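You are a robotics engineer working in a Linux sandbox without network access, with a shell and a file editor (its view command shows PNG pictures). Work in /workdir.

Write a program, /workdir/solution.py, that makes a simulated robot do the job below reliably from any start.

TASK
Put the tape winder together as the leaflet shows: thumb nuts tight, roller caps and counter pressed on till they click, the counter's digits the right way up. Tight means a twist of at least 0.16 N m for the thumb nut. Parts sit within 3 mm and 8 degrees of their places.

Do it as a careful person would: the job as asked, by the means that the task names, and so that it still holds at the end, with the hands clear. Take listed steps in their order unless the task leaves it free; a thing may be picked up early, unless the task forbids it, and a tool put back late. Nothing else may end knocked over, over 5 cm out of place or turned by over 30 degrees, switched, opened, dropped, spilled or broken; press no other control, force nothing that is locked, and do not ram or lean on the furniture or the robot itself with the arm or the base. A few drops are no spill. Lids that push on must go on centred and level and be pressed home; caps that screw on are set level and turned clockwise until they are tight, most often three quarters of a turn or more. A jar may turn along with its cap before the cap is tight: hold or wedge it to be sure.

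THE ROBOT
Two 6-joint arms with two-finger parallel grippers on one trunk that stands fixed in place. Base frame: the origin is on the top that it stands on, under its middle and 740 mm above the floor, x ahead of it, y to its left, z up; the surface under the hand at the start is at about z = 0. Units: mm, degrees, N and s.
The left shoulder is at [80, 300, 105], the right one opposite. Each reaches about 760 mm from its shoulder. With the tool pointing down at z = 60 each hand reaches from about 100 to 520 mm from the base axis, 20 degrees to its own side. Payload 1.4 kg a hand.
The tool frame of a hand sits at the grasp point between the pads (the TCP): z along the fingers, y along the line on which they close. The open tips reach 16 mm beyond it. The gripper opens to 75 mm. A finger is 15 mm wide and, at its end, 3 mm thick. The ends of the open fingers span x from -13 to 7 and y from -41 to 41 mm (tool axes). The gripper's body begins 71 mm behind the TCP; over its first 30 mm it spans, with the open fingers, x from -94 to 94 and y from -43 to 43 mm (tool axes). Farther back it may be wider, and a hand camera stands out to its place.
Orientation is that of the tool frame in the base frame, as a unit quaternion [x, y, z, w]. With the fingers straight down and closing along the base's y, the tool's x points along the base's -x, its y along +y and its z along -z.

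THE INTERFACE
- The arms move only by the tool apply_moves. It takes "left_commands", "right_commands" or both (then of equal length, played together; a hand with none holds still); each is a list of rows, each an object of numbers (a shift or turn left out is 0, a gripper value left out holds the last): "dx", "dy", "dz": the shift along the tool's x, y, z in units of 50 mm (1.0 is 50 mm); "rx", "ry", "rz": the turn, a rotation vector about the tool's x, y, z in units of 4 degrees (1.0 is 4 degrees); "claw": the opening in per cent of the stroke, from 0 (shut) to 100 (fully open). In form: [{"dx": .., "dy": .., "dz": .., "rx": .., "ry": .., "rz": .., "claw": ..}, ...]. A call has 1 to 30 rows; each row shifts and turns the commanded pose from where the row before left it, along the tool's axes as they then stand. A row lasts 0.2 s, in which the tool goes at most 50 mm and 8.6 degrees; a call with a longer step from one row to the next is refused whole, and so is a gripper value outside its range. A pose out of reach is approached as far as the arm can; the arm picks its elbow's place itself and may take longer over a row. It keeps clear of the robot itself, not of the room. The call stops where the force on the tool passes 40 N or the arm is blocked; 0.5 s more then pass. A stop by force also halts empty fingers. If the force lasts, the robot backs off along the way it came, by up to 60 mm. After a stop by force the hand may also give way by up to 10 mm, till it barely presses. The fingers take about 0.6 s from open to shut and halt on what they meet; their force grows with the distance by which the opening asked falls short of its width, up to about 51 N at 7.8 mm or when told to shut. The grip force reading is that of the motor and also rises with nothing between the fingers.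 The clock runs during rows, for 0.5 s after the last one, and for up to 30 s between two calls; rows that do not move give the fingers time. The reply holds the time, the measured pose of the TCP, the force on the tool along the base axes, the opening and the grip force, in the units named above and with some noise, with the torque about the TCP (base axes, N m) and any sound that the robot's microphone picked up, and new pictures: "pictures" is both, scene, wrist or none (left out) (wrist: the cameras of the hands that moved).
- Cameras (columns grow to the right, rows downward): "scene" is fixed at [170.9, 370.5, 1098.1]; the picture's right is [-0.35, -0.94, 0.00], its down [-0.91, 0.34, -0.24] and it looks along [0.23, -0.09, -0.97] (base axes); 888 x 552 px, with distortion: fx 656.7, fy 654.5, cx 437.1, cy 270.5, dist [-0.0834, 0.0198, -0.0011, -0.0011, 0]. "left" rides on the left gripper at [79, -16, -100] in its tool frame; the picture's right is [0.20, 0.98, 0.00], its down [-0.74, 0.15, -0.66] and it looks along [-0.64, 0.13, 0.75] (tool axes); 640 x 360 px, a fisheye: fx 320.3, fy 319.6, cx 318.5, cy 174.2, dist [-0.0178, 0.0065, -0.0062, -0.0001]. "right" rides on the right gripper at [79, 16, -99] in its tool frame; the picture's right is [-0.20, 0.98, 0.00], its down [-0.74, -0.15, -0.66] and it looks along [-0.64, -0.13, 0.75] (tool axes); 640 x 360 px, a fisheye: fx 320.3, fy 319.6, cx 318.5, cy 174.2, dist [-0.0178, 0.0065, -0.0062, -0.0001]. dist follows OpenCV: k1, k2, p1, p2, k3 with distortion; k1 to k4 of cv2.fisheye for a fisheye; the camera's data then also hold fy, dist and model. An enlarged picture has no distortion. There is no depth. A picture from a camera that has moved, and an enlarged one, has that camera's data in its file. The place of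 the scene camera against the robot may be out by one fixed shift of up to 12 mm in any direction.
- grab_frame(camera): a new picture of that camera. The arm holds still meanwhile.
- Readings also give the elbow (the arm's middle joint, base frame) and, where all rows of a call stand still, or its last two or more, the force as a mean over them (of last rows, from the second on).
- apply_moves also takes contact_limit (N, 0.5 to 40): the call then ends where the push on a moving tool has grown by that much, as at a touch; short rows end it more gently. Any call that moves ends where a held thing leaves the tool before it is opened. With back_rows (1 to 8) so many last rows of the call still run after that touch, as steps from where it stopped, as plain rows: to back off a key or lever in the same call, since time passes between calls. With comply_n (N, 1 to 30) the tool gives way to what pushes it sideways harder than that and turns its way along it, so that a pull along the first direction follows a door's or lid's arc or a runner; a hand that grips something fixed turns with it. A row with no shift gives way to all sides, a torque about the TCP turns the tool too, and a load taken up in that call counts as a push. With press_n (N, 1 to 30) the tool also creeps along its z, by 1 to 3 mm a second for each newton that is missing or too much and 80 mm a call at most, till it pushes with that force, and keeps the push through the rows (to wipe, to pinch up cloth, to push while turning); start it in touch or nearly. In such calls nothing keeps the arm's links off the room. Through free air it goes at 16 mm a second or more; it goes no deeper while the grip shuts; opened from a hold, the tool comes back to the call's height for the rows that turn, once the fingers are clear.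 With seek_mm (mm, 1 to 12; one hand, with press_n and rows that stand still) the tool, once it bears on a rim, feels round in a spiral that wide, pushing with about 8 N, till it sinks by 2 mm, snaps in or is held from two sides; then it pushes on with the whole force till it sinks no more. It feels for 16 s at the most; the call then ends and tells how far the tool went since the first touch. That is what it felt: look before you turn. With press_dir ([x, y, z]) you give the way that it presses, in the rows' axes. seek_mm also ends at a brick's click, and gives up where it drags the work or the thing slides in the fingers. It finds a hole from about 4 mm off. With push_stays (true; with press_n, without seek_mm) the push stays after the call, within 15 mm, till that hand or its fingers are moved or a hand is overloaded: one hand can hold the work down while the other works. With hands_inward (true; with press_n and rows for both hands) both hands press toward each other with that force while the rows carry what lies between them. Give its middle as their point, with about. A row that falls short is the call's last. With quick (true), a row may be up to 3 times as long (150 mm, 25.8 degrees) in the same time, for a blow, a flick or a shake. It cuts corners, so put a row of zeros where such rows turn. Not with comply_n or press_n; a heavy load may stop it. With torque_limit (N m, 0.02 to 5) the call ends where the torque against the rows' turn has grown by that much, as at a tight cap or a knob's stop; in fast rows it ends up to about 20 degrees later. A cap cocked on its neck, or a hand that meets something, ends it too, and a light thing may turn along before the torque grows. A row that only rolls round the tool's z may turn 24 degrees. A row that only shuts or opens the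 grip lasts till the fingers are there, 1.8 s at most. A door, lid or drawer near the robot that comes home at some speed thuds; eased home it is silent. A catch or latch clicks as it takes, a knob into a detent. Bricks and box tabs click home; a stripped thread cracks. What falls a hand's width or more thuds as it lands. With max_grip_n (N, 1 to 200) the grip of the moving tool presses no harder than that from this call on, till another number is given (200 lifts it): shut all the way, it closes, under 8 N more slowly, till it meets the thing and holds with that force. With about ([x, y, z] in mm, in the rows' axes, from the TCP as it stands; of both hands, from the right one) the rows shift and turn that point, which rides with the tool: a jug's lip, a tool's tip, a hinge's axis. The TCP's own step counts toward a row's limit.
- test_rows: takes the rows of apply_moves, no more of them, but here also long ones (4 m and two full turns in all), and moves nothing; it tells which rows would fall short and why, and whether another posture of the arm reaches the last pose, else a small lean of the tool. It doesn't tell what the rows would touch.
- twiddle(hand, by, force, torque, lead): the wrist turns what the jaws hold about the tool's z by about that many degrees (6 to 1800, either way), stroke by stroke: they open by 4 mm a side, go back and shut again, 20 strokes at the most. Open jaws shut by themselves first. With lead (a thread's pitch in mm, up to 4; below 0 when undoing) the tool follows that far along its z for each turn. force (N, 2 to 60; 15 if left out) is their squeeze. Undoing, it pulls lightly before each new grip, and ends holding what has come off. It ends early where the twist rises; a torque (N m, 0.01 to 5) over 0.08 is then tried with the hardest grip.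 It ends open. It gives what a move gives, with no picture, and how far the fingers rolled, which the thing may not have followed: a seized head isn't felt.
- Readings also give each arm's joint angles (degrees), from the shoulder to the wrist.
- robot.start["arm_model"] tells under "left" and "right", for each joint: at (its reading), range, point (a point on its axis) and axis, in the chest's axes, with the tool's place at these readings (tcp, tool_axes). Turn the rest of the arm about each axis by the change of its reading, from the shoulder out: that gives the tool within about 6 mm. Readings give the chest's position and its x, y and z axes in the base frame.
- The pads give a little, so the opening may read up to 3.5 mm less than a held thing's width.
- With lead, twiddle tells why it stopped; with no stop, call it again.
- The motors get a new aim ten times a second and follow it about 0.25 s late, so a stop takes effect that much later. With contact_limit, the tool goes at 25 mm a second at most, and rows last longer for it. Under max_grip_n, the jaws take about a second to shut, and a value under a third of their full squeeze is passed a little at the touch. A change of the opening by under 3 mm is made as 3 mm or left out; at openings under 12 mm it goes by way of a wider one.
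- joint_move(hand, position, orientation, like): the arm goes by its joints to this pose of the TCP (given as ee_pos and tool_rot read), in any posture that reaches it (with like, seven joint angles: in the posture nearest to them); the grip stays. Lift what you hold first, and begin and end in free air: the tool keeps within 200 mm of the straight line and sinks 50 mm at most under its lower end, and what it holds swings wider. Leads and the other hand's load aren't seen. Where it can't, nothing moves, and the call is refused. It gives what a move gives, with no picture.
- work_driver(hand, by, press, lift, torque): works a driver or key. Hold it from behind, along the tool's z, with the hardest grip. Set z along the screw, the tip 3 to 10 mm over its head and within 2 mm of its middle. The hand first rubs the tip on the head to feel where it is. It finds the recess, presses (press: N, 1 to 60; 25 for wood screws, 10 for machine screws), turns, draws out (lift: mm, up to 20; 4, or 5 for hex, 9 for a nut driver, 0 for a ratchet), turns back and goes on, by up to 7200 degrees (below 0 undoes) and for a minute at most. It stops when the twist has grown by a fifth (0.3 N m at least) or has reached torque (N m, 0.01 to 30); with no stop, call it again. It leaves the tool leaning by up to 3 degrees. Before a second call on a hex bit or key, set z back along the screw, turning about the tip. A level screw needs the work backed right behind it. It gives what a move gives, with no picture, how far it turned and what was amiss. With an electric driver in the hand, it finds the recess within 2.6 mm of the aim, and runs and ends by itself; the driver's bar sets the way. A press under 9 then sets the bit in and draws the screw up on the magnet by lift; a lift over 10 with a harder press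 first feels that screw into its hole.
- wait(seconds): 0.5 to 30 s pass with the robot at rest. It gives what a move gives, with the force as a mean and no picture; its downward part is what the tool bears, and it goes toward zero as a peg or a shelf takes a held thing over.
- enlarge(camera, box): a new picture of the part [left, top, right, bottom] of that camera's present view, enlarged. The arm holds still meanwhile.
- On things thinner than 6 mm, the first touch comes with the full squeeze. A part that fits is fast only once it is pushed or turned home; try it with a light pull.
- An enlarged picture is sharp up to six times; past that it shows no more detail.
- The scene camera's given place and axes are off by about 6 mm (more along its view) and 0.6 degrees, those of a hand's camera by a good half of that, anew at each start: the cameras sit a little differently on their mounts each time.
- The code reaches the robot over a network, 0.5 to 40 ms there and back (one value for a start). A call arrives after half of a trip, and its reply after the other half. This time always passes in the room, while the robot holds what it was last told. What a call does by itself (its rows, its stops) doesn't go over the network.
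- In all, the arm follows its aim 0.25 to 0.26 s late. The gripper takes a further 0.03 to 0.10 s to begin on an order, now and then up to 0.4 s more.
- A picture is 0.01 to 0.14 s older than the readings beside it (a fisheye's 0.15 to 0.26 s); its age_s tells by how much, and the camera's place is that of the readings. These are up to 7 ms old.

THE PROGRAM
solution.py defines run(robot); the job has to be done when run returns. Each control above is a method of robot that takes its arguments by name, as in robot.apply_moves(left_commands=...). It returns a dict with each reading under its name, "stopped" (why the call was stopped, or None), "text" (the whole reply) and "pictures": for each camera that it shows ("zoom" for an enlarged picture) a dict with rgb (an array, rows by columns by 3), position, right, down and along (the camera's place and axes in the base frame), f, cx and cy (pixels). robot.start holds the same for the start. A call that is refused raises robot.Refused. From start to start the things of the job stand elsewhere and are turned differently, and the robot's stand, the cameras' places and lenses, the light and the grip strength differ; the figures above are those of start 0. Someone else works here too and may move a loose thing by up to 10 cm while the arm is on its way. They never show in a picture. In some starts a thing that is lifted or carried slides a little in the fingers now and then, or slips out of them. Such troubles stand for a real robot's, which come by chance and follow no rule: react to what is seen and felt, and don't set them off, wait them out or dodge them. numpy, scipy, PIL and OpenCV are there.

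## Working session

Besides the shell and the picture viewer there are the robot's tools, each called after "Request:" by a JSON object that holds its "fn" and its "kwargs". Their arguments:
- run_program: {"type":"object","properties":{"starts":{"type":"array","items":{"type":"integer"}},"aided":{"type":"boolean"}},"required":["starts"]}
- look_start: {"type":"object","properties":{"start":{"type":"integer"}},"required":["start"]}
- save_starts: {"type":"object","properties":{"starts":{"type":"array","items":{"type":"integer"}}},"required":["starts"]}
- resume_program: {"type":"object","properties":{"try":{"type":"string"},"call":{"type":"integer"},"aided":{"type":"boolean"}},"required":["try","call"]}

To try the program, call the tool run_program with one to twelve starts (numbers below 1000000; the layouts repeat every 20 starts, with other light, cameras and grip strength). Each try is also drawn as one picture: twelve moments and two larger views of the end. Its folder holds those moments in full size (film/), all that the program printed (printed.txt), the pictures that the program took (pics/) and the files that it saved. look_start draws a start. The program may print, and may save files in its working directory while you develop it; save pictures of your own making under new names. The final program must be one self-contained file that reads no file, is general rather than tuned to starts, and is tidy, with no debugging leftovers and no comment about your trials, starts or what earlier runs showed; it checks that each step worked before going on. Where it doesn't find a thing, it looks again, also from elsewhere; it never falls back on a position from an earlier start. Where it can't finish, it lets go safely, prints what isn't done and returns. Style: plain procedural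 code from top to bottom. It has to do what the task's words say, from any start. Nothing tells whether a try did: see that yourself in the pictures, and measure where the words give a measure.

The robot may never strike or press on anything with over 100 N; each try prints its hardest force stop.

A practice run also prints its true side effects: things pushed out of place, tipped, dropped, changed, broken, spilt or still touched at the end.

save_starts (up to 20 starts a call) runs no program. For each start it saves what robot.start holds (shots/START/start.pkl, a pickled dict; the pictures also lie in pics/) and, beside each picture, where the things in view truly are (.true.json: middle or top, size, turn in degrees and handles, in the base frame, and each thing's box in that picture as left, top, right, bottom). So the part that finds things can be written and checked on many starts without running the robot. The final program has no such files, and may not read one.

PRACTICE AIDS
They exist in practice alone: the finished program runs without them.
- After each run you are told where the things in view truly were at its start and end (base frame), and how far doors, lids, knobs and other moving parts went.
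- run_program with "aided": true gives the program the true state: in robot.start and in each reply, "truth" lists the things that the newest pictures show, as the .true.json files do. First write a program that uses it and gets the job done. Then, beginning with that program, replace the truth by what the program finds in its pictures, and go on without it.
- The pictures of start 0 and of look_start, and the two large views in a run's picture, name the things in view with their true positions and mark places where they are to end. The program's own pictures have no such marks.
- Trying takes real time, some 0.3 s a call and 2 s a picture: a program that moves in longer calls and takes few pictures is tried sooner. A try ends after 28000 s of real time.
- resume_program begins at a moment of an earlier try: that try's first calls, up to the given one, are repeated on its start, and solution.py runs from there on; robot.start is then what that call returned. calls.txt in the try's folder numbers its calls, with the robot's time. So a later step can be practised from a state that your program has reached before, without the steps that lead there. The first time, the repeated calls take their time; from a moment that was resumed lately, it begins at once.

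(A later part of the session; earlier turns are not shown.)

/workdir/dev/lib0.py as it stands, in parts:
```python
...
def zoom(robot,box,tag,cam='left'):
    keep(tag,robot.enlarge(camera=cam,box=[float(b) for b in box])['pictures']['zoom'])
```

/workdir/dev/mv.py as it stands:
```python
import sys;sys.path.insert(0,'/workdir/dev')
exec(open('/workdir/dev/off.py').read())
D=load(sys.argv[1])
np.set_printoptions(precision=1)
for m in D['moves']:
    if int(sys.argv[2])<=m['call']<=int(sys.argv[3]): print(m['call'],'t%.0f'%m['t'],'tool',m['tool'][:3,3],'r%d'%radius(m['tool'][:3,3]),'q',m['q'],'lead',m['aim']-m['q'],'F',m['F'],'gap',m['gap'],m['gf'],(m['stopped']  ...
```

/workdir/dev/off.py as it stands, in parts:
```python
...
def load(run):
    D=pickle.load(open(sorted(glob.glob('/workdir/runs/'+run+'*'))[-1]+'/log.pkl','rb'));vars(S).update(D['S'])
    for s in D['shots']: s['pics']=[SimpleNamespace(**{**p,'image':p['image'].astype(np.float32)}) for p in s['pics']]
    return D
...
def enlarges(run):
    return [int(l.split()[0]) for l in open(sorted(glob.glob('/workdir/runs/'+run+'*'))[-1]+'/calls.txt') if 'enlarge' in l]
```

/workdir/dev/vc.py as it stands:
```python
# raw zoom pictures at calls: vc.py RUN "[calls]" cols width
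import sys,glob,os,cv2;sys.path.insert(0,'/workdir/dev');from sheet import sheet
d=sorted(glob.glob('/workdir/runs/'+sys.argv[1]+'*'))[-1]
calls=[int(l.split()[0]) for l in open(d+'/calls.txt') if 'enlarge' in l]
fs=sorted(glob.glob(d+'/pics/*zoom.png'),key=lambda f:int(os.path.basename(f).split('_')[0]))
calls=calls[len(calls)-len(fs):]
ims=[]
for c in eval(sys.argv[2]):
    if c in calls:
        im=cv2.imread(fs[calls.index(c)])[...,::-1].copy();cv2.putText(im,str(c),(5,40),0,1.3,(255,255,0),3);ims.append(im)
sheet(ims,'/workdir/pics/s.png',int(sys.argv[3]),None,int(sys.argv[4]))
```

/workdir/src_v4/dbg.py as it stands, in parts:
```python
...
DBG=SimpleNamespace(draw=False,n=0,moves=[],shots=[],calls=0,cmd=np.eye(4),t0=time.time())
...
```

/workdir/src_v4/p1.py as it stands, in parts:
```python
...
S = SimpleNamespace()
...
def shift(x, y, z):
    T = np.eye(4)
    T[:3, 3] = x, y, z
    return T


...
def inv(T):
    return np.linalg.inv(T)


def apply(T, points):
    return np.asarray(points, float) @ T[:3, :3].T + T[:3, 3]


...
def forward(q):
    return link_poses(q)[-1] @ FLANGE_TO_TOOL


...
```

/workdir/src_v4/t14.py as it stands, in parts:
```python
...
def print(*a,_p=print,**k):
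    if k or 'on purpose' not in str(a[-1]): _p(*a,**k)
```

Request:
{"fn": "run_program", "kwargs": {"starts": [40,43,44,46,47,48,49,50]}}

```text
start 40: the program ran to its end; ended at 2237 s after 1070 calls; force stops 6, the hardest at 40 N; side effects: none; picture: runs/043_start40/film.png
truly, at the start (base frame, mm): winder base middle [438.0, 298.0, 34.0], turned -131.0 degrees; lower flange middle [778.0, 445.0, 14.0], turned -135.0 degrees; lower flange middle [693.0, 361.0, 14.0], turned -135.0 degrees; full roll middle [701.0, 539.0, 14.0], turned -135.0 degrees; upper flange middle [375.0, 42.0, 12.0], turned -135.0 degrees; empty core middle [647.0, 484.0, 14.0], turned -135.0 degrees; crank flange middle [290.0, -42.0, 12.0], turned -135.0 degrees; guide roller middle [331.0, 120.0, 16.0], turned -135.0 degrees; guide roller middle [293.0, 82.0, 16.0], turned -135.0 degrees; guide roller middle [255.0, 44.0, 16.0], turned -135.0 degrees; thumb nut middle [170.0, 47.0, 13.0], turned 135.0 degrees; thumb nut middle [214.0, 3.0, 13.0], turned 135.0 degrees; roller cap middle [287.0, 164.0, 11.0], turned 135.0 degrees; roller cap middle [249.0, 126.0, 11.0], turned 135.0 degrees; roller cap middle [211.0, 88.0, 11.0], turned 135.0 degrees; counter middle [595.0, 433.0, 23.0], turned -135.0 degrees
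truly, at the end (base frame, mm): winder base middle [438.0, 298.0, 34.0], turned -131.0 degrees; lower flange middle [509.0, 350.0, 28.0], turned -138.0 degrees; lower flange middle [397.0, 220.0, 28.0], turned 154.0 degrees; full roll middle [509.0, 350.0, 31.0], turned -130.0 degrees; upper flange middle [509.0, 350.0, 49.0], turned -85.0 degrees; empty core middle [398.0, 220.0, 31.0], turned -113.0 degrees; crank flange middle [397.0, 221.0, 49.0], turned -131.0 degrees; guide roller middle [435.0, 383.0, 30.0], turned -90.0 degrees; guide roller middle [353.0, 289.0, 30.0], turned -97.0 degrees; guide roller middle [408.0, 324.0, 30.0], turned -68.0 degrees; thumb nut middle [510.0, 350.0, 67.0], turned 175.0 degrees; thumb nut middle [397.0, 220.0, 67.0], turned -169.0 degrees; roller cap middle [408.0, 325.0, 50.0], turned 171.0 degrees; roller cap middle [435.0, 383.0, 50.0], turned -167.0 degrees; roller cap middle [354.0, 289.0, 50.0], turned -166.0 degrees; counter middle [461.0, 279.0, 33.0], turned -131.0 degrees
Trying again: the counter was not where it had been
Trying again: the counter was not where it had been
Trying again: stopped in row 2 (left hand): the force on the tool passed its limit at 40 N (the readings are from after the stop); the commanded pose is now the measured one
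Trying again: the counter was not where it had been
Trying again: stopped in row 2 (left hand): the force on the tool passed its limit at 40 N (the readings are from after the stop); the commanded pose is now the measured one
Trying again: stopped in row 8 (left hand): the force on the tool passed its limit at 40 N (the readings are from after the stop); the commanded pose is now the measured one
Trying again: stopped in row 2 (left hand): the force on the tool passed its limit at 40 N (the readings are from after the stop); the commanded pose is now the measured one
Trying again: stopped in row 15 (left hand): the force on the tool passed its limit at 40 N (the readings are from after the stop); the commanded pose is now the measured one
Trying again: the empty core was not where it had been
Trying again: the empty core was not where it had been
Trying again: the full roll was not where it had been
Trying again: the full roll was not where it had been
Trying again: the guide roller was not where it had been
Trying again: stopped in row 3 (left hand): the force on the tool passed its limit at 40 N (the readings are from after the stop); the commanded pose is now the measured one
The tape winder is put together.

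start 43: the program ran to its end; ended at 2046 s after 972 calls; force stops 0; side effects: none; picture: runs/043_start43/film.png
truly, at the start (base frame, mm): winder base middle [433.0, 311.0, 34.0], turned -133.0 degrees; lower flange middle [778.0, 445.0, 14.0], turned -135.0 degrees; lower flange middle [693.0, 361.0, 14.0], turned -135.0 degrees; full roll middle [701.0, 539.0, 14.0], turned -135.0 degrees; upper flange middle [375.0, 42.0, 12.0], turned -135.0 degrees; empty core middle [647.0, 484.0, 14.0], turned -135.0 degrees; crank flange middle [290.0, -42.0, 12.0], turned -135.0 degrees; guide roller middle [331.0, 120.0, 16.0], turned -135.0 degrees; guide roller middle [293.0, 82.0, 16.0], turned -135.0 degrees; guide roller middle [255.0, 44.0, 16.0], turned -135.0 degrees; thumb nut middle [170.0, 47.0, 13.0], turned 135.0 degrees; thumb nut middle [214.0, 3.0, 13.0], turned 135.0 degrees; roller cap middle [287.0, 164.0, 11.0], turned 135.0 degrees; roller cap middle [249.0, 126.0, 11.0], turned 135.0 degrees; roller cap middle [211.0, 88.0, 11.0], turned 135.0 degrees; counter middle [595.0, 433.0, 23.0], turned -135.0 degrees
truly, at the end (base frame, mm): winder base middle [433.0, 311.0, 34.0], turned -133.0 degrees; lower flange middle [389.0, 235.0, 28.0], turned -151.0 degrees; lower flange middle [506.0, 361.0, 28.0], turned -125.0 degrees; full roll middle [507.0, 361.0, 31.0], turned 152.0 degrees; upper flange middle [507.0, 360.0, 49.0], turned -99.0 degrees; empty core middle [388.0, 235.0, 31.0], turned -156.0 degrees; crank flange middle [389.0, 235.0, 49.0], turned -134.0 degrees; guide roller middle [348.0, 306.0, 30.0], turned -173.0 degrees; guide roller middle [433.0, 396.0, 30.0], turned -76.0 degrees; guide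 roller middle [403.0, 339.0, 30.0], turned -66.0 degrees; thumb nut middle [506.0, 361.0, 67.0], turned -162.0 degrees; thumb nut middle [389.0, 235.0, 67.0], turned -176.0 degrees; roller cap middle [348.0, 306.0, 50.0], turned 162.0 degrees; roller cap middle [433.0, 396.0, 50.0], turned -166.0 degrees; roller cap middle [404.0, 339.0, 50.0], turned -161.0 degrees; counter middle [455.0, 291.0, 33.0], turned -133.0 degrees
Trying again: stopped in row 12 (left hand): the held thing left the tool; the commanded pose is now the measured one
Trying again: the guide roller was not where it had been
The tape winder is put together.

start 44: the program ran to its end; ended at 1645 s after 794 calls; force stops 0; side effects: none; picture: runs/043_start44/film.png
truly, at the start (base frame, mm): winder base middle [423.0, 244.0, 34.0], turned -140.0 degrees; lower flange middle [742.0, 410.0, 14.0], turned -135.0 degrees; lower flange middle [658.0, 325.0, 14.0], turned -135.0 degrees; full roll middle [666.0, 503.0, 14.0], turned -135.0 degrees; upper flange middle [339.0, 7.0, 12.0], turned -135.0 degrees; empty core middle [612.0, 449.0, 14.0], turned -135.0 degrees; crank flange middle [255.0, -78.0, 12.0], turned -135.0 degrees; guide roller middle [296.0, 85.0, 16.0], turned -135.0 degrees; guide roller middle [257.0, 47.0, 16.0], turned -135.0 degrees; guide roller middle [219.0, 8.0, 16.0], turned -135.0 degrees; thumb nut middle [134.0, 11.0, 13.0], turned 135.0 degrees; thumb nut middle [178.0, -33.0, 13.0], turned 135.0 degrees; roller cap middle [252.0, 129.0, 11.0], turned 135.0 degrees; roller cap middle [214.0, 91.0, 11.0], turned 135.0 degrees; roller cap middle [175.0, 52.0, 11.0], turned 135.0 degrees; counter middle [560.0, 397.0, 23.0], turned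 -135.0 degrees
truly, at the end (base frame, mm): winder base middle [423.0, 244.0, 34.0], turned -140.0 degrees; lower flange middle [370.0, 173.0, 28.0], turned -163.0 degrees; lower flange middle [501.0, 284.0, 28.0], turned -137.0 degrees; full roll middle [500.0, 284.0, 31.0], turned 159.0 degrees; upper flange middle [501.0, 284.0, 49.0], turned -88.0 degrees; empty core middle [369.0, 173.0, 31.0], turned -169.0 degrees; crank flange middle [370.0, 173.0, 49.0], turned -140.0 degrees; guide roller middle [432.0, 328.0, 30.0], turned -92.0 degrees; guide roller middle [396.0, 274.0, 30.0], turned -92.0 degrees; guide roller middle [338.0, 248.0, 30.0], turned -84.0 degrees; thumb nut middle [501.0, 284.0, 67.0], turned -168.0 degrees; thumb nut middle [370.0, 173.0, 67.0], turned -163.0 degrees; roller cap middle [432.0, 328.0, 50.0], turned 177.0 degrees; roller cap middle [397.0, 274.0, 50.0], turned -178.0 degrees; roller cap middle [338.0, 248.0, 50.0], turned -172.0 degrees; counter middle [442.0, 221.0, 33.0], turned -140.0 degrees
Trying again: the counter was not where it had been
The tape winder is put together.

start 46: the program ran to its end; ended at 1631 s after 795 calls; force stops 0; side effects: none; picture: runs/043_start46/film.png
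truly, at the start (base frame, mm): winder base middle [411.0, 275.0, 34.0], turned -135.0 degrees; lower flange middle [742.0, 410.0, 14.0], turned -135.0 degrees; lower flange middle [658.0, 325.0, 14.0], turned -135.0 degrees; full roll middle [666.0, 503.0, 14.0], turned -135.0 degrees; upper flange middle [339.0, 7.0, 12.0], turned -135.0 degrees; empty core middle [612.0, 449.0, 14.0], turned -135.0 degrees; crank flange middle [255.0, -78.0, 12.0], turned -135.0 degrees; guide roller middle [296.0, 85.0, 16.0], turned -135.0 degrees; guide roller middle [257.0, 47.0, 16.0], turned -135.0 degrees; guide roller middle [219.0, 8.0, 16.0], turned -135.0 degrees; thumb nut middle [134.0, 11.0, 13.0], turned 135.0 degrees; thumb nut middle [178.0, -33.0, 13.0], turned 135.0 degrees; roller cap middle [252.0, 129.0, 11.0], turned 135.0 degrees; roller cap middle [214.0, 91.0, 11.0], turned 135.0 degrees; roller cap middle [175.0, 52.0, 11.0], turned 135.0 degrees; counter middle [560.0, 397.0, 23.0], turned -135.0 degrees
truly, at the end (base frame, mm): winder base middle [411.0, 275.0, 34.0], turned -135.0 degrees; lower flange middle [364.0, 200.0, 28.0], turned -141.0 degrees; lower flange middle [486.0, 321.0, 28.0], turned -126.0 degrees; full roll middle [485.0, 321.0, 31.0], turned -118.0 degrees; upper flange middle [486.0, 321.0, 49.0], turned -85.0 degrees; empty core middle [364.0, 200.0, 31.0], turned -166.0 degrees; crank flange middle [364.0, 200.0, 49.0], turned -135.0 degrees; guide roller middle [414.0, 360.0, 30.0], turned -88.0 degrees; guide roller middle [382.0, 303.0, 30.0], turned -78.0 degrees; guide roller middle [326.0, 272.0, 30.0], turned -80.0 degrees; thumb nut middle [486.0, 321.0, 67.0], turned -146.0 degrees; thumb nut middle [364.0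, 200.0, 67.0], turned -161.0 degrees; roller cap middle [414.0, 359.0, 50.0], turned -179.0 degrees; roller cap middle [383.0, 303.0, 50.0], turned -164.0 degrees; roller cap middle [326.0, 272.0, 50.0], turned -168.0 degrees; counter middle [432.0, 253.0, 33.0], turned -135.0 degrees
Trying again: the lower flange was not where it had been
The tape winder is put together.

start 47: the program ran to its end; ended at 1610 s after 797 calls; force stops 0; side effects: none; picture: runs/043_start47/film.png
truly, at the start (base frame, mm): winder base middle [379.0, 283.0, 34.0], turned -136.0 degrees; lower flange middle [707.0, 445.0, 14.0], turned -135.0 degrees; lower flange middle [622.0, 361.0, 14.0], turned -135.0 degrees; full roll middle [631.0, 539.0, 14.0], turned -135.0 degrees; upper flange middle [304.0, 42.0, 12.0], turned -135.0 degrees; empty core middle [576.0, 484.0, 14.0], turned -135.0 degrees; crank flange middle [219.0, -42.0, 12.0], turned -135.0 degrees; guide roller middle [260.0, 120.0, 16.0], turned -135.0 degrees; guide roller middle [222.0, 82.0, 16.0], turned -135.0 degrees; guide roller middle [184.0, 44.0, 16.0], turned -135.0 degrees; thumb nut middle [99.0, 47.0, 13.0], turned 135.0 degrees; thumb nut middle [143.0, 3.0, 13.0], turned 135.0 degrees; roller cap middle [216.0, 164.0, 11.0], turned 135.0 degrees; roller cap middle [178.0, 126.0, 11.0], turned 135.0 degrees; roller cap middle [140.0, 88.0, 11.0], turned 135.0 degrees; counter middle [525.0, 433.0, 23.0], turned -135.0 degrees
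truly, at the end (base frame, mm): winder base middle [379.0, 283.0, 34.0], turned -136.0 degrees; lower flange middle [331.0, 209.0, 28.0], turned -152.0 degrees; lower flange middle [455.0, 328.0, 28.0], turned -135.0 degrees; full roll middle [455.0, 329.0, 31.0], turned -135.0 degrees; upper flange middle [454.0, 328.0, 49.0], turned -97.0 degrees; empty core middle [330.0, 209.0, 31.0], turned -171.0 degrees; crank flange middle [331.0, 209.0, 49.0], turned -135.0 degrees; guide roller middle [382.0, 368.0, 30.0], turned -78.0 degrees; guide roller middle [351.0, 311.0, 30.0], turned -76.0 degrees; guide roller middle [294.0, 281.0, 30.0], turned -77.0 degrees; thumb nut middle [454.0, 329.0, 67.0], turned -132.0 degrees; thumb nut middle [331.0, 209.0, 67.0], turned -135.0 degrees; roller cap middle [383.0, 368.0, 50.0], turned -168.0 degrees; roller cap middle [351.0, 312.0, 50.0], turned -160.0 degrees; roller cap middle [294.0, 281.0, 50.0], turned -160.0 degrees; counter middle [400.0, 261.0, 33.0], turned -136.0 degrees
The tape winder is put together.

start 48: the program ran to its end; ended at 2150 s after 999 calls; force stops 0; side effects: none; picture: runs/043_start48/film.png
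truly, at the start (base frame, mm): winder base middle [444.0, 296.0, 34.0], turned -141.0 degrees; lower flange middle [778.0, 445.0, 14.0], turned -135.0 degrees; lower flange middle [693.0, 361.0, 14.0], turned -135.0 degrees; full roll middle [701.0, 539.0, 14.0], turned -135.0 degrees; upper flange middle [375.0, 42.0, 12.0], turned -135.0 degrees; empty core middle [647.0, 484.0, 14.0], turned -135.0 degrees; crank flange middle [290.0, -42.0, 12.0], turned -135.0 degrees; guide roller middle [331.0, 120.0, 16.0], turned -135.0 degrees; guide roller middle [293.0, 82.0, 16.0], turned -135.0 degrees; guide roller middle [255.0, 44.0, 16.0], turned -135.0 degrees; thumb nut middle [170.0, 47.0, 13.0], turned 135.0 degrees; thumb nut middle [214.0, 3.0, 13.0], turned 135.0 degrees; roller cap middle [287.0, 164.0, 11.0], turned 135.0 degrees; roller cap middle [249.0, 126.0, 11.0], turned 135.0 degrees; roller cap middle [211.0, 88.0, 11.0], turned 135.0 degrees; counter middle [595.0, 433.0, 23.0], turned -135.0 degrees
truly, at the end (base frame, mm): winder base middle [443.0, 296.0, 34.0], turned -141.0 degrees; lower flange middle [389.0, 226.0, 28.0], turned -145.0 degrees; lower flange middle [522.0, 335.0, 28.0], turned -122.0 degrees; full roll middle [522.0, 334.0, 31.0], turned -131.0 degrees; upper flange middle [522.0, 335.0, 49.0], turned -91.0 degrees; crank flange middle [389.0, 227.0, 49.0], turned -141.0 degrees; guide roller middle [417.0, 327.0, 30.0], turned -159.0 degrees; guide roller middle [454.0, 380.0, 30.0], turned -81.0 degrees; guide roller middle [358.0, 302.0, 30.0], turned -80.0 degrees; thumb nut middle [522.0, 335.0, 67.0], turned -156.0 degrees; thumb nut middle [389.0, 226.0, 67.0], turned -171.0 degrees; roller cap middle [358.0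, 302.0, 50.0], turned 101.0 degrees; roller cap middle [454.0, 380.0, 50.0], turned -171.0 degrees; roller cap middle [417.0, 327.0, 50.0], turned -159.0 degrees; counter middle [462.0, 273.0, 33.0], turned -141.0 degrees; roller tray middle [290.0, 42.0, 6.0], turned -135.0 degrees
Trying again: the counter was not where it had been
Trying again: stopped in row 4 (left hand): the arm was blocked; the commanded pose is now the measured one
Trying again: a place is out of reach
Trying again: the thumb nut cannot be put on as it lies in the fingers
Trying again: a place is out of reach
Trying again: the thumb nut cannot be put on as it lies in the fingers
The tape winder is put together.

start 49: the program ran to its end; ended at 2013 s after 932 calls; force stops 0; side effects: none; picture: runs/043_start49/film.png
truly, at the start (base frame, mm): winder base middle [447.0, 295.0, 34.0], turned -138.0 degrees; lower flange middle [778.0, 445.0, 14.0], turned -135.0 degrees; lower flange middle [693.0, 361.0, 14.0], turned -135.0 degrees; full roll middle [701.0, 539.0, 14.0], turned -135.0 degrees; upper flange middle [375.0, 42.0, 12.0], turned -135.0 degrees; empty core middle [647.0, 484.0, 14.0], turned -135.0 degrees; crank flange middle [290.0, -42.0, 12.0], turned -135.0 degrees; guide roller middle [331.0, 120.0, 16.0], turned -135.0 degrees; guide roller middle [293.0, 82.0, 16.0], turned -135.0 degrees; guide roller middle [255.0, 44.0, 16.0], turned -135.0 degrees; thumb nut middle [170.0, 47.0, 13.0], turned 135.0 degrees; thumb nut middle [214.0, 3.0, 13.0], turned 135.0 degrees; roller cap middle [287.0, 164.0, 11.0], turned 135.0 degrees; roller cap middle [249.0, 126.0, 11.0], turned 135.0 degrees; roller cap middle [211.0, 88.0, 11.0], turned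 135.0 degrees; counter middle [595.0, 433.0, 23.0], turned -135.0 degrees
truly, at the end (base frame, mm): winder base middle [447.0, 295.0, 34.0], turned -138.0 degrees; lower flange middle [396.0, 222.0, 28.0], turned -142.0 degrees; lower flange middle [524.0, 337.0, 28.0], turned -139.0 degrees; full roll middle [523.0, 337.0, 31.0], turned -151.0 degrees; upper flange middle [524.0, 337.0, 49.0], turned -95.0 degrees; empty core middle [396.0, 221.0, 31.0], turned 110.0 degrees; crank flange middle [396.0, 223.0, 49.0], turned -138.0 degrees; guide roller middle [362.0, 296.0, 30.0], turned -91.0 degrees; guide roller middle [454.0, 379.0, 30.0], turned -81.0 degrees; guide roller middle [420.0, 324.0, 30.0], turned -81.0 degrees; thumb nut middle [524.0, 337.0, 67.0], turned -168.0 degrees; thumb nut middle [396.0, 222.0, 67.0], turned -172.0 degrees; roller cap middle [362.0, 296.0, 50.0], turned 176.0 degrees; roller cap middle [454.0, 379.0, 50.0], turned -174.0 degrees; roller cap middle [420.0, 324.0, 50.0], turned -166.0 degrees; counter middle [467.0, 272.0, 33.0], turned -138.0 degrees
Trying again: the counter was not where it had been
Trying again: the counter was not where it had been
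Trying again: the counter was not where it had been
The tape winder is put together.

start 50: the program ran to its end; ended at 1682 s after 805 calls; force stops 0; side effects: none; picture: runs/043_start50/film.png
truly, at the start (base frame, mm): winder base middle [419.0, 243.0, 34.0], turned -135.0 degrees; lower flange middle [742.0, 410.0, 14.0], turned -135.0 degrees; lower flange middle [658.0, 325.0, 14.0], turned -135.0 degrees; full roll middle [666.0, 503.0, 14.0], turned -135.0 degrees; upper flange middle [346.0, -8.0, 12.0], turned -137.0 degrees; empty core middle [612.0, 449.0, 14.0], turned -135.0 degrees; crank flange middle [259.0, -90.0, 12.0], turned -137.0 degrees; guide roller middle [305.0, 71.0, 16.0], turned -137.0 degrees; guide roller middle [265.0, 34.0, 16.0], turned -137.0 degrees; guide roller middle [226.0, -3.0, 16.0], turned -137.0 degrees; thumb nut middle [141.0, 2.0, 13.0], turned 133.0 degrees; thumb nut middle [184.0, -43.0, 13.0], turned 133.0 degrees; roller cap middle [262.0, 116.0, 11.0], turned 133.0 degrees; roller cap middle [223.0, 79.0, 11.0], turned 133.0 degrees; roller cap middle [184.0, 42.0, 11.0], turned 133.0 degrees; counter middle [560.0, 397.0, 23.0], turned -135.0 degrees
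truly, at the end (base frame, mm): winder base middle [419.0, 243.0, 34.0], turned -135.0 degrees; lower flange middle [371.0, 169.0, 28.0], turned -169.0 degrees; lower flange middle [494.0, 290.0, 28.0], turned -117.0 degrees; full roll middle [493.0, 290.0, 31.0], turned -153.0 degrees; upper flange middle [494.0, 289.0, 49.0], turned -93.0 degrees; empty core middle [371.0, 169.0, 31.0], turned -176.0 degrees; crank flange middle [371.0, 169.0, 49.0], turned -135.0 degrees; guide roller middle [421.0, 328.0, 30.0], turned -86.0 degrees; guide roller middle [390.0, 272.0, 30.0], turned -87.0 degrees; guide roller middle [333.0, 241.0, 30.0], turned -88.0 degrees; thumb nut middle [494.0, 290.0, 67.0], turned -170.0 degrees; thumb nut middle [372.0, 169.0, 67.0], turned -153.0 degrees; roller cap middle [422.0, 328.0, 50.0], turned -178.0 degrees; roller cap middle [391.0, 272.0, 50.0], turned -170.0 degrees; roller cap middle [334.0, 241.0, 50.0], turned -179.0 degrees; counter middle [440.0, 222.0, 33.0], turned -135.0 degrees
Trying again: a place is out of reach
The tape winder is put together.
```

```bash
cd /workdir; grep -n "=====\|TROUBLE" runs/043_start40/log.txt | cut -c1-150 | head -50; sed -n 1,75p runs/043_start40/log.txt | cut -c1-170 | grep -v "stray?" | head -80
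```

```text
22:[57] ===== counter None
58:[68] TROUBLE the counter was not where it had been
147:[87] TROUBLE the counter was not where it had been
151:[94] TROUBLE stopped in row 2 (left hand): the force on the tool passed its limit at 40 N (the readings are from after the stop); the commanded po
186:[105] TROUBLE the counter was not where it had been
220:[141] ===== lower flange None
239:[167] TROUBLE stopped in row 2 (left hand): the force on the tool passed its limit at 40 N (the readings are from after the stop); the commanded p
245:[177] TROUBLE stopped in row 8 (left hand): the force on the tool passed its limit at 40 N (the readings are from after the stop); the commanded p
251:[188] TROUBLE stopped in row 2 (left hand): the force on the tool passed its limit at 40 N (the readings are from after the stop); the commanded p
254:[191] TROUBLE stopped in row 15 (left hand): the force on the tool passed its limit at 40 N (the readings are from after the stop); the commanded 
328:[296] ===== lower flange None
365:[325] ===== empty core None
378:[334] TROUBLE the empty core was not where it had been
391:[345] TROUBLE the empty core was not where it had been
417:[377] ===== full roll None
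437:[390] TROUBLE the full roll was not where it had been
473:[425] TROUBLE the full roll was not where it had been
537:[484] ===== upper flange None
568:[516] ===== crank flange None
586:[539] ===== thumb nut None
659:[700] ===== thumb nut None
718:[851] ===== guide roller None
738:[861] TROUBLE the guide roller was not where it had been
763:[890] ===== guide roller None
788:[917] ===== guide roller None
814:[945] ===== roller cap None
844:[978] ===== roller cap None
871:[1007] TROUBLE stopped in row 3 (left hand): the force on the tool passed its limit at 40 N (the readings are from after the stop); the commanded 
883:[1029] ===== roller cap None
917:[1064] ===== crank None
[11] fingers [-1.44  0.98  0.24 -0.27  0.08  0.07] 0.94
[14] base guesses [np.float64(0.2693682955899881), np.float64(0.7927710843373494)]
[44] arm 11 [-0.   -0.97  0.31  6.33  0.39  0.16 -0.   -0.01  0.   -0.1  -0.54  0.  ] rms [1.05 1.04 0.71 0.8  1.58 0.49]
[44] 11 base [ 408.67  300.3     3.     -0.      0.01 -130.79]
[48] found empty core [630.68 489.8   12.97] -0.0 0.97
[48] found full roll [692.81 548.96   7.18] 0.0 0.81
[48] found counter [580.75 437.33   8.77] -135.28 0.7
[48] tray [682.07 452.64   0.     0.     0.    48.  ] 0.4
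[51] found upper flange [345.79  44.84   6.64] 0.0 0.93
[51] found crank flange [260.72 -40.59   7.16] -134.28 0.92
[51] found guide roller [225.64  45.62   6.  ] 0.0 0.98
[51] found guide roller [264.45  83.8    4.98] -0.0 0.96
[51] found guide roller [302.23 122.85   5.85] 0.0 0.87
[51] found thumb nut [184.36   3.67   5.53] -0.0 0.8
[51] found thumb nut [139.94  48.6    6.35] -0.0 0.76
[51] found roller cap [258.32 166.96   5.04] -0.0 0.78
[51] found roller cap [181.79  89.26   3.74] 0.0 0.76
[51] found roller cap [220.62 127.94   3.06] 0.0 0.72
[51] tray [250.06  34.07   0.     0.     0.    54.  ] 0.42
[54] found lower flange [672.71 364.99   9.41] 0.0 0.79
[54] found lower flange [758.02 450.05   9.01] -0.0 0.77
[57] ===== counter None
[57] plan counter (np.float64(44.71622923684416), 19, -10) 20.91
[61] loose counter [581.   438.81  12.54] moved [0.25 1.48 3.77] lean 0.3 0.99 0.87
[63] loose counter [580.28 438.06  12.19] moved [-0.72 -0.75 -0.36] lean 0.05 0.26 1.62
[68] TROUBLE the counter was not where it had been
[70] plan counter (np.float64(45.31224522430216), 16, -10) 19.48
[74] loose counter [578.47 437.78  11.82] moved [11.3   2.29  4.35] lean 0.2 0.99 0.84
[76] loose counter [580.13 438.22   8.3 ] moved [ 1.66  0.44 -3.52] lean 0.1 0.2 1.8
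```

```bash
cd /workdir; for s in 40 43 44 46 47 48 49 50; do echo "-- $s"; grep -m3 "fingers\|\] arm \| base \[ [0-9][0-9][0-9]" runs/043_start$s/log.txt | cut -c1-170; done; sed -n 59,160p runs/043_start40/log.txt | cut -c1-170 | grep -v "stray?" | head -50
```

```text
-- 40
[11] fingers [-1.44  0.98  0.24 -0.27  0.08  0.07] 0.94
[44] arm 11 [-0.   -0.97  0.31  6.33  0.39  0.16 -0.   -0.01  0.   -0.1  -0.54  0.  ] rms [1.05 1.04 0.71 0.8  1.58 0.49]
[44] 11 base [ 408.67  300.3     3.     -0.      0.01 -130.79]
-- 43
[11] fingers [ 4.34  0.11 -5.16  0.03  0.24 -0.32] 0.96
[44] arm 11 [-0.   -0.78 -0.48 -2.11  1.04  3.57 -0.    0.   -0.03 -0.03 -0.71 -0.  ] rms [1.17 0.82 1.11 1.06 1.17 0.53]
[44] 11 base [ 441.74  312.21   -1.88   -0.      0.   -132.26]
-- 44
[11] fingers [-2.66 -1.    1.83 -0.02  0.12  0.16] 0.97
[44] arm 11 [-0.   -0.53 -0.   -0.07  0.36  4.08  0.   -0.05 -0.09 -0.15 -0.98 -0.  ] rms [0.89 0.66 0.81 0.98 0.72 0.42]
[44] 11 base [ 423.33  242.24   -0.41   -0.01   -0.   -139.38]
-- 46
[11] fingers [-0.89  2.2   2.3  -0.01  0.46  0.08] 0.97
[44] arm 11 [-0.   -0.67  0.12 -1.66  0.45  0.24  0.   -0.04 -0.06 -0.3  -0.69 -0.  ] rms [0.75 0.59 1.34 1.23 0.73 0.47]
[44] 11 base [ 416.5   275.68   -2.03   -0.01   -0.01 -134.92]
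-- 47
[11] fingers [-1.48  5.71  1.23 -0.33 -0.2  -0.27] 0.96
[44] arm 11 [-0.   -0.75  0.25  0.91 -0.89  2.05  0.   -0.04 -0.08 -0.26 -1.16  0.  ] rms [0.88 0.53 0.81 1.5  1.27 0.6 ]
[44] 11 base [ 373.98  279.55    0.12   -0.01   -0.   -135.62]
-- 48
[11] fingers [ 1.96 -0.01  0.09 -0.05 -0.05 -0.32] 0.95
[44] arm 11 [-0.   -1.07  0.14  2.84 -0.25 -2.55 -0.   -0.03 -0.06 -0.28 -0.89  0.  ] rms [0.95 1.29 1.52 1.95 1.66 0.74]
[44] 11 base [ 430.84  297.14    3.     -0.01   -0.01 -140.71]
-- 49
[11] fingers [ 4.31 -2.42 -3.47 -0.19 -0.04 -0.3 ] 0.96
[44] arm 11 [ 0.   -0.59  0.4  -1.82  0.52 -2.95 -0.   -0.03 -0.12 -0.12 -0.63 -0.  ] rms [0.68 0.45 0.89 1.15 0.97 0.55]
[44] 11 base [ 452.89  298.34   -2.51   -0.     -0.01 -137.59]
-- 50
[11] fingers [-1.74 -0.15 -4.2   0.03 -0.58 -0.27] 0.96
[44] arm 11 [ 0.   -1.12  0.74  5.05  1.71 -2.07 -0.   -0.02 -0.08 -0.28 -0.25  0.  ] rms [1.29 0.76 0.95 1.61 0.84 0.68]
[44] 11 base [ 396.21  249.57    3.35   -0.02   -0.02 -134.33]
[70] plan counter (np.float64(45.31224522430216), 16, -10) 19.48
[74] loose counter [578.47 437.78  11.82] moved [11.3   2.29  4.35] lean 0.2 0.99 0.84
[76] loose counter [580.13 438.22   8.3 ] moved [ 1.66  0.44 -3.52] lean 0.1 0.2 1.8
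[87] TROUBLE the counter was not where it had been
[89] plan counter (np.float64(43.37599528036242), 19, -5) 17.19
[93] loose counter [573.21 435.24  -1.81] moved [  0.25  -0.84 -14.05] lean 2.88 1.0 0.81
[94]    >> apply_moves {} | stopped in row 2 (left hand): the force on the tool passed its limit at 40 N (the readings are from after the stop); the commanded pose is now
[94] TROUBLE stopped in row 2 (left hand): the force on the tool passed its limit at 40 N (the readings are from after the stop); the commanded pose is now the measured o
[96] plan counter (np.float64(43.289182822740884), 19, -10) 23.41
[100] loose counter [568.96 433.63  -1.11] moved [-4.25 -1.61  0.7 ] lean 0.2 0.28 0.76
```

```bash
cd /workdir; python3 dev/vc.py 043_start40 "[61,63,74,76,80,83,86]" 4 450; python3 dev/mv.py 043_start40 58 95 | cut -c1-220
```

```text
58 t143 tool [268.1  57.6 172.4] r319 q [49.5  5.8 86.7 63.8 90.1  0.6] lead [ 0.3 -0.5 -0.2  0.1 -0.  -0.5] F [0.4, -1.1, 0.7] gap 50.0 0.0 
59 t149 tool [576.8 437.8  86.7] r534 q [-17.3  55.7  30.9  64.   89.3  29.3] lead [-0.2  0.9 -0.4  0.8 -0.   0.4] F [-8.2, -2.6, -1.9] gap 50.0 0.1 
60 t149 tool [570.8 436.2  74.3] r528 q [-17.3  56.6  31.6  64.9  89.4  29.4] lead [-0.2 -0.  -1.1 -0.1 -0.1  0.3] F [-3.5, -1.0, -1.3] gap 50.0 0.0 
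62 t152 tool [574.5 436.1  46.2] r532 q [-17.   53.4  44.3  54.2  89.8  28.8] lead [-0.  -0.9  0.1 -0.5  0.2  0.2] F [-7.7, -2.6, -2.1] gap 50.0 0.0 
64 t154 tool [563.3 432.8  79.7] r520 q [-17.   52.5  38.1  62.4  89.9  28.9] lead [-0.1 -1.4  0.6 -0.6 -0.1 -0.2] F [8.1, 3.3, 2.0] gap 50.0 0.0 
65 t157 tool [506.5 419.3 160.5] r462 q [-15.1  32.   55.3  60.7  89.4  -0.2] lead [ 0.5 -1.3  1.1 -1.2 -0.3 -0.5] F [5.3, 1.2, 2.7] gap 50.0 0.1 
66 t158 tool [507.1 419.3 159.3] r462 q [-15.   31.8  56.   60.1  89.4  -0.2] lead [ 0.5 -1.1  0.4 -0.6 -0.3 -0.5] F [4.2, 1.1, 2.2] gap 50.0 0.0 
69 t194 tool [506.5 418.1 160.3] r461 q [-14.9  31.3  56.6  59.7  89.4  -0.3] lead [-0.2  0.5 -0.6  0.4 -0.   0.1] F [1.6, -0.1, 1.3] gap 50.0 0.1 
70 t195 tool [497.1 415.6 199.5] r452 q [-14.9  33.8  43.1  71.3  89.4  -0.3] lead [-0.  -1.5  0.7 -0.4 -0.  -0.1] F [5.8, 1.7, 3.2] gap 50.0 0.0 
71 t197 tool [497.  415.5 199.4] r451 q [-14.9  33.7  43.2  71.3  89.4  -0.3] lead [-0.  -1.4  0.5 -0.3 -0.  -0.1] F [5.5, 1.5, 2.7] gap 50.0 0.0 
72 t199 tool [565.  434.3  82.5] r522 q [-17.6  54.1  34.5  64.5  88.4  29.2] lead [-0.5  1.4 -2.   1.1 -0.4  0.3] F [-9.4, -2.7, -3.3] gap 50.0 0.1 
73 t200 tool [567.7 436.3  85.9] r525 q [-17.8  54.4  33.3  64.6  88.3  29.2] lead [-0.3  1.1 -0.8  1.  -0.2  0.3] F [1.6, 0.5, 1.4] gap 50.0 0.1 
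75 t203 tool [571.9 436.9  46.1] r529 q [-17.6  57.5  36.2  60.9  88.6  29.3] lead [ 0.1 -1.2  0.8 -1.   0.  -0.1] F [7.4, 2.9, 2.1] gap 50.0 0.1 
77 t205 tool [566.9 435.4  82. ] r524 q [-17.7  56.4  30.2  66.9  88.4  29.3] lead [ 0.   1.7 -3.6  3.8  0.2 -0. ] F [-20.7, -6.5, -5.5] gap 50.0 0.6 
78 t209 tool [506.5 418.8 163.5] r462 q [-14.9  31.2  56.2  59.9  89.6  -0.3] lead [ 0.4 -1.   0.9 -0.5  0.5 -0.4] F [5.4, 2.3, 3.2] gap 50.0 0.1 
79 t209 tool [507.  418.9 164.6] r462 q [-14.9  31.1  56.1  59.9  89.6  -0.3] lead [ 0.4 -1.   1.1 -0.5  0.5 -0.4] F [5.6, 2.6, 3.6] gap 50.0 0.1 
84 t249 tool [544.4 466.  156.3] r512 q [-18.9  45.1  34.9  64.8  89.5  -0.7] lead [-0.2  0.6 -1.2  0.9 -0.   0.5] F [-7.6, -2.8, -4.2] gap 50.0 0.3 
85 t250 tool [545.3 466.3 161.7] r512 q [-18.9  45.1  33.8  65.2  89.5  -0.5] lead [-0.2  0.6 -0.1  0.5 -0.   0.4] F [-4.0, -1.8, -1.8] gap 50.0 0.1 
88 t285 tool [546.4 466.4 158.5] r514 q [-18.9  45.9  33.1  65.5  89.5  -0.5] lead [-0.  -0.8  0.7 -0.3  0.  -0. ] F [4.9, 2.2, 2.6] gap 50.0 0.1 
89 t286 tool [518.1 458.2 195.3] r484 q [-19.1  40.6  33.3  71.   89.5  -0.5] lead [ 0.2 -0.8 -1.   0.9 -0.   0. ] F [-2.1, -0.4, -2.5] gap 50.0 0.0 
90 t287 tool [518.1 458.2 195.3] r484 q [-19.1  40.6  33.3  71.   89.5  -0.5] lead [ 0.2 -0.8 -1.   0.9 -0.   0. ] F [-1.9, -0.9, -3.3] gap 50.0 0.1 
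91 t290 tool [569.9 432.9  86.4] r526 q [-15.2  55.3  31.1  65.7  94.7  27.9] lead [ 0.4  2.8 -4.7  2.4  0.5  0.4] F [-6.2, -1.7, -2.5] gap 50.0 0.0 
92 t290 tool [564.9 431.6  71.8] r521 q [-15.2  56.2  32.4  65.9  94.7  27.9] lead [ 0.4  1.9 -6.   2.2  0.5  0.4] F [-25.7, -6.5, -11.4] gap 50.0 0.1 
94 t292 tool [549.8 428.   44.9] r506 q [-15.3  58.8  33.2  68.5  94.7  27.8] lead [-0.   0.2  1.4 -6.5 -0.2  0. ] F [9.0, 3.1, 2.4] gap 50.0 0.1 stopped in row 2 (left hand): the force 
95 t293 tool [551.8 428.6  41.1] r508 q [-15.3  59.3  33.1  68.   94.7  27.8] lead [ 0.  -0.5  0.1  0.5  0.  -0. ] F [8.4, 2.4, 1.5] gap 50.0 0.1 
```

View /workdir/pics/s.png

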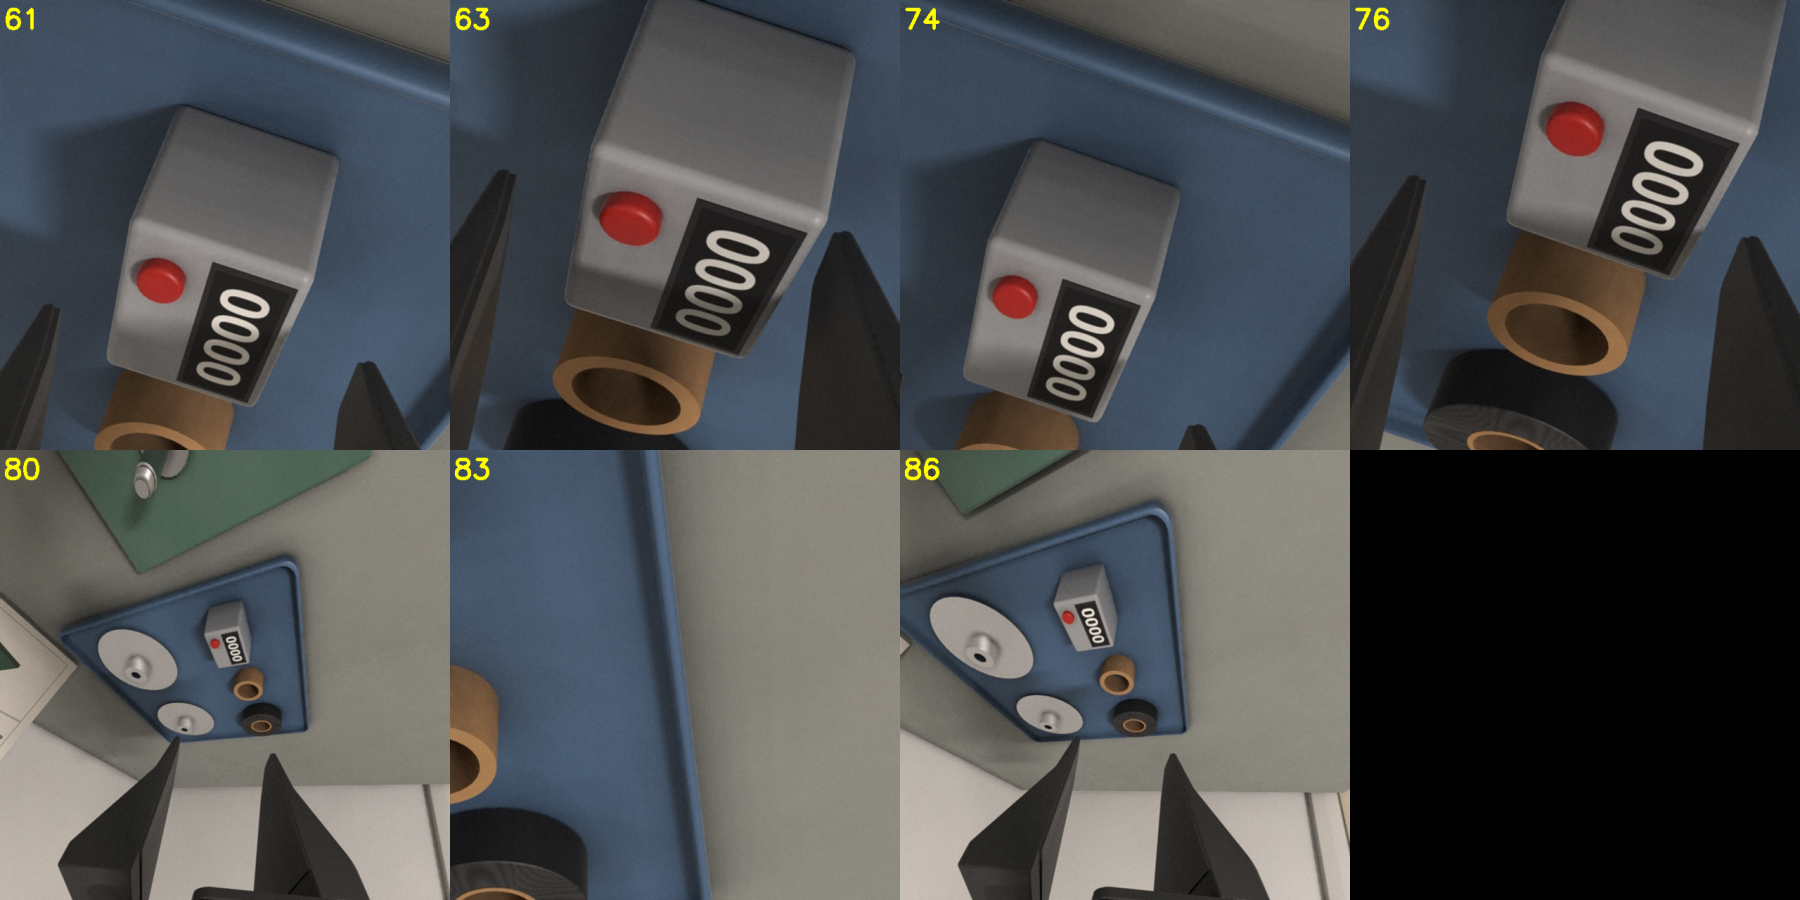

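```bash
cd /workdir; cat > dev/q4.py <<'E'
exec(open('/workdir/dev/off.py').read())
run=sys.argv[1];D=load(run);S.held=None;DBG.draw=False
d=sorted(glob.glob('/workdir/runs/'+run+'*'))[-1]
calls=enlarges(run)
fs=sorted(glob.glob(d+'/pics/*zoom.png'),key=lambda f:int(os.path.basename(f).split('_')[0]))
calls=calls[len(calls)-len(fs):]
for c,f in zip(calls,fs):
    if not int(sys.argv[2])<=c<=int(sys.argv[3]): continue
    j=json.load(open(f[:-3]+'json'))
    m=[m for m in D['moves'] if m['call']<=c][-1]
    T=shift(*m['pos']);T[:3,:3]=Rotation.from_quat(m['rot']).as_matrix()
    print(c,m['call'],'cam in tool',apply(inv(T),j['position']),'fk-pos',forward(m['raw'])[:3,3]-m['pos'],'raw',m['raw'],'q-raw',m['q']-m['raw'],j.get('age_s'))
E
python3 dev/q4.py 043_start40 40 125; ls runs/043_start40/pics | head -3; cat runs/043_start40/pics/$(ls runs/043_start40/pics | grep json | sed -n 20p)
```

```text
41 40 cam in tool [ 80.02 -16.5  -98.85] fk-pos [ 0.08  0.18 -0.01] raw [ -8.8  16.7  85.   51.8  84.  -16.1] q-raw [ 0.2  -0.1   0.05  0.   -0.05 -0.03] 0.247
44 43 cam in tool [ 80.21 -16.05 -99.04] fk-pos [-0.27  0.36  0.03] raw [ 10.7 -22.8 116.6  47.2 103.8  21.4] q-raw [-0.09  0.17 -0.06  0.   -0.02  0.02] 0.237
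48 47 cam in tool [ 80.23 -16.16 -99.49] fk-pos [-0.02 -0.01  0.18] raw [-18.9  44.9  34.   65.1  89.6  -0.4] q-raw [ 0.14 -0.09  0.02 -0.02  0.07  0.04] 0.251
51 50 cam in tool [ 79.87 -17.07 -98.3 ] fk-pos [-0.16  0.05  0.1 ] raw [52.2 -7.2 98.1 69.4 89.6  0. ] q-raw [-0.15  0.1  -0.01 -0.01  0.03  0.02] 0.233
54 53 cam in tool [ 80.21 -16.29 -99.33] fk-pos [-0.04  0.45  0.05] raw [-12.9  44.8  34.7  61.3  89.   -1. ] q-raw [ 0.05 -0.04 -0.02  0.01 -0.06 -0.04] 0.241
57 56 cam in tool [ 80.   -17.48 -98.71] fk-pos [0.08 0.34 0.17] raw [49.6  5.9 86.5 64.  90.2  0.7] q-raw [-0.02  0.13 -0.   -0.03  0.04  0.1 ] 0.241
61 60 cam in tool [ 80.05 -15.57 -98.82] fk-pos [-0.22  0.54 -0.24] raw [-17.4  56.6  31.6  64.9  89.4  29.4] q-raw [ 0.06  0.    0.02  0.    0.02 -0.03] 0.237
63 62 cam in tool [ 79.95 -16.12 -98.84] fk-pos [ 0.08 -0.39 -0.  ] raw [-17.   53.3  44.3  54.2  89.9  28.9] q-raw [-0.04  0.1  -0.03  0.03 -0.05 -0.06] 0.236
67 66 cam in tool [ 80.22 -16.2  -99.08] fk-pos [-0.13  0.28 -0.2 ] raw [-14.9  31.7  56.1  60.   89.3  -0.3] q-raw [-0.13  0.12 -0.12  0.09  0.07  0.08] 0.259
68 66 cam in tool [ 80.61 -17.29 -99.56] fk-pos [-0.13  0.28 -0.2 ] raw [-14.9  31.7  56.1  60.   89.3  -0.3] q-raw [-0.13  0.12 -0.12  0.09  0.07  0.08] 0.245
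74 73 cam in tool [ 80.12 -16.22 -98.73] fk-pos [ 0.18 -0.31 -0.35] raw [-17.9  54.5  33.3  64.6  88.3  29.2] q-raw [ 0.12 -0.09  0.02 -0.02  0.03 -0.04] 0.244
76 75 cam in tool [ 79.94 -16.04 -98.6 ] fk-pos [0.06 0.09 0.05] raw [-17.6  57.5  36.1  60.9  88.6  29.3] q-raw [-0.04  0.04  0.09 -0.04  0.    0.02] 0.238
80 79 cam in tool [ 80.21 -16.48 -98.52] fk-pos [ 0.23 -0.4   0.3 ] raw [-14.7  31.1  55.9  60.   89.7  -0.3] q-raw [-0.19  0.03  0.15 -0.09 -0.1  -0.  ] 0.242
81 79 cam in tool [ 82.97 -16.95 -98.28] fk-pos [ 0.23 -0.4   0.3 ] raw [-14.7  31.1  55.9  60.   89.7  -0.3] q-raw [-0.19  0.03  0.15 -0.09 -0.1  -0.  ] 0.228
82 79 cam in tool [ 83.07 -17.03 -98.35] fk-pos [ 0.23 -0.4   0.3 ] raw [-14.7  31.1  55.9  60.   89.7  -0.3] q-raw [-0.19  0.03  0.15 -0.09 -0.1  -0.  ] 0.245
83 79 cam in tool [ 83.07 -17.03 -98.35] fk-pos [ 0.23 -0.4   0.3 ] raw [-14.7  31.1  55.9  60.   89.7  -0.3] q-raw [-0.19  0.03  0.15 -0.09 -0.1  -0.  ] 0.227
86 85 cam in tool [ 80.23 -16.25 -99.06] fk-pos [-0.09  0.01 -0.16] raw [-19.   45.2  33.8  65.2  89.5  -0.5] q-raw [ 0.09 -0.08  0.   -0.02  0.01 -0.04] 0.241
87 85 cam in tool [ 79.67 -15.75 -98.65] fk-pos [-0.09  0.01 -0.16] raw [-19.   45.2  33.8  65.2  89.5  -0.5] q-raw [ 0.09 -0.08  0.   -0.02  0.01 -0.04] 0.26
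93 92 cam in tool [ 79.86 -15.75 -98.07] fk-pos [ 0.22  0.43 -0.26] raw [-15.1  56.3  32.4  65.9  94.8  27.9] q-raw [-0.14 -0.09  0.02 -0.02 -0.07 -0.04] 0.257
100 99 cam in tool [ 79.98 -16.05 -98.99] fk-pos [0.17 0.19 0.29] raw [-17.2  57.2  30.9  65.3  89.7  27.7] q-raw [ 0.11 -0.09  0.02 -0.02  0.07  0.  ] 0.24
104 103 cam in tool [ 80.47 -16.51 -98.8 ] fk-pos [-0.22  0.3  -0.12] raw [-14.8  30.4  57.3  60.5  89.3  -0.3] q-raw [-0.12  0.14 -0.13  0.08  0.07  0.09] 0.245
105 103 cam in tool [ 81.31 -17.3  -99.19] fk-pos [-0.22  0.3  -0.12] raw [-14.8  30.4  57.3  60.5  89.3  -0.3] q-raw [-0.12  0.14 -0.13  0.08  0.07  0.09] 0.231
111 110 cam in tool [ 79.93 -16.12 -98.63] fk-pos [ 0.22 -0.04  0.19] raw [-14.3  52.5  37.3  64.4  97.1  22.3] q-raw [-0.16 -0.22  0.31 -0.18 -0.07 -0.04] 0.259
113 112 cam in tool [ 79.87 -15.87 -98.97] fk-pos [-0.09  0.3   0.37] raw [-14.3  58.5  34.6  62.2  97.3  22.2] q-raw [ 0.    0.09 -0.02  0.02 -0.   -0.01] 0.236
118 117 cam in tool [ 80.57 -15.89 -98.83] fk-pos [-0.16 -0.19  0.73] raw [-14.3  57.6  34.5  65.2  97.3  22.2] q-raw [-0.02  0.09 -0.01  0.02 -0.   -0.  ] 0.255
121 120 cam in tool [ 80.27 -16.29 -98.68] fk-pos [-0.23 -0.51  0.32] raw [  5.4  17.1  95.8  48.4 105.1  52.9] q-raw [-0.25  0.13  0.01 -0.07 -0.1  -0.13] 0.259
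123 122 cam in tool [ 79.92 -15.91 -98.64] fk-pos [0.17 0.16 0.32] raw [  5.1  17.3  96.8  47.  105.   53. ] q-raw [-0.14 -0.11  0.1  -0.06 -0.03 -0.01] 0.238
000_left.json
000_left.png
000_right.json
{"position": [481.1, 380.3, 208.3], "right": [-0.3489, 0.9281, -0.1303], "down": [0.1232, 0.1833, 0.9754], "along": [0.9291, 0.3242, -0.1782], "f": 356.0, "cx": 316.5, "cy": 466.8, "age_s": 0.241}
```

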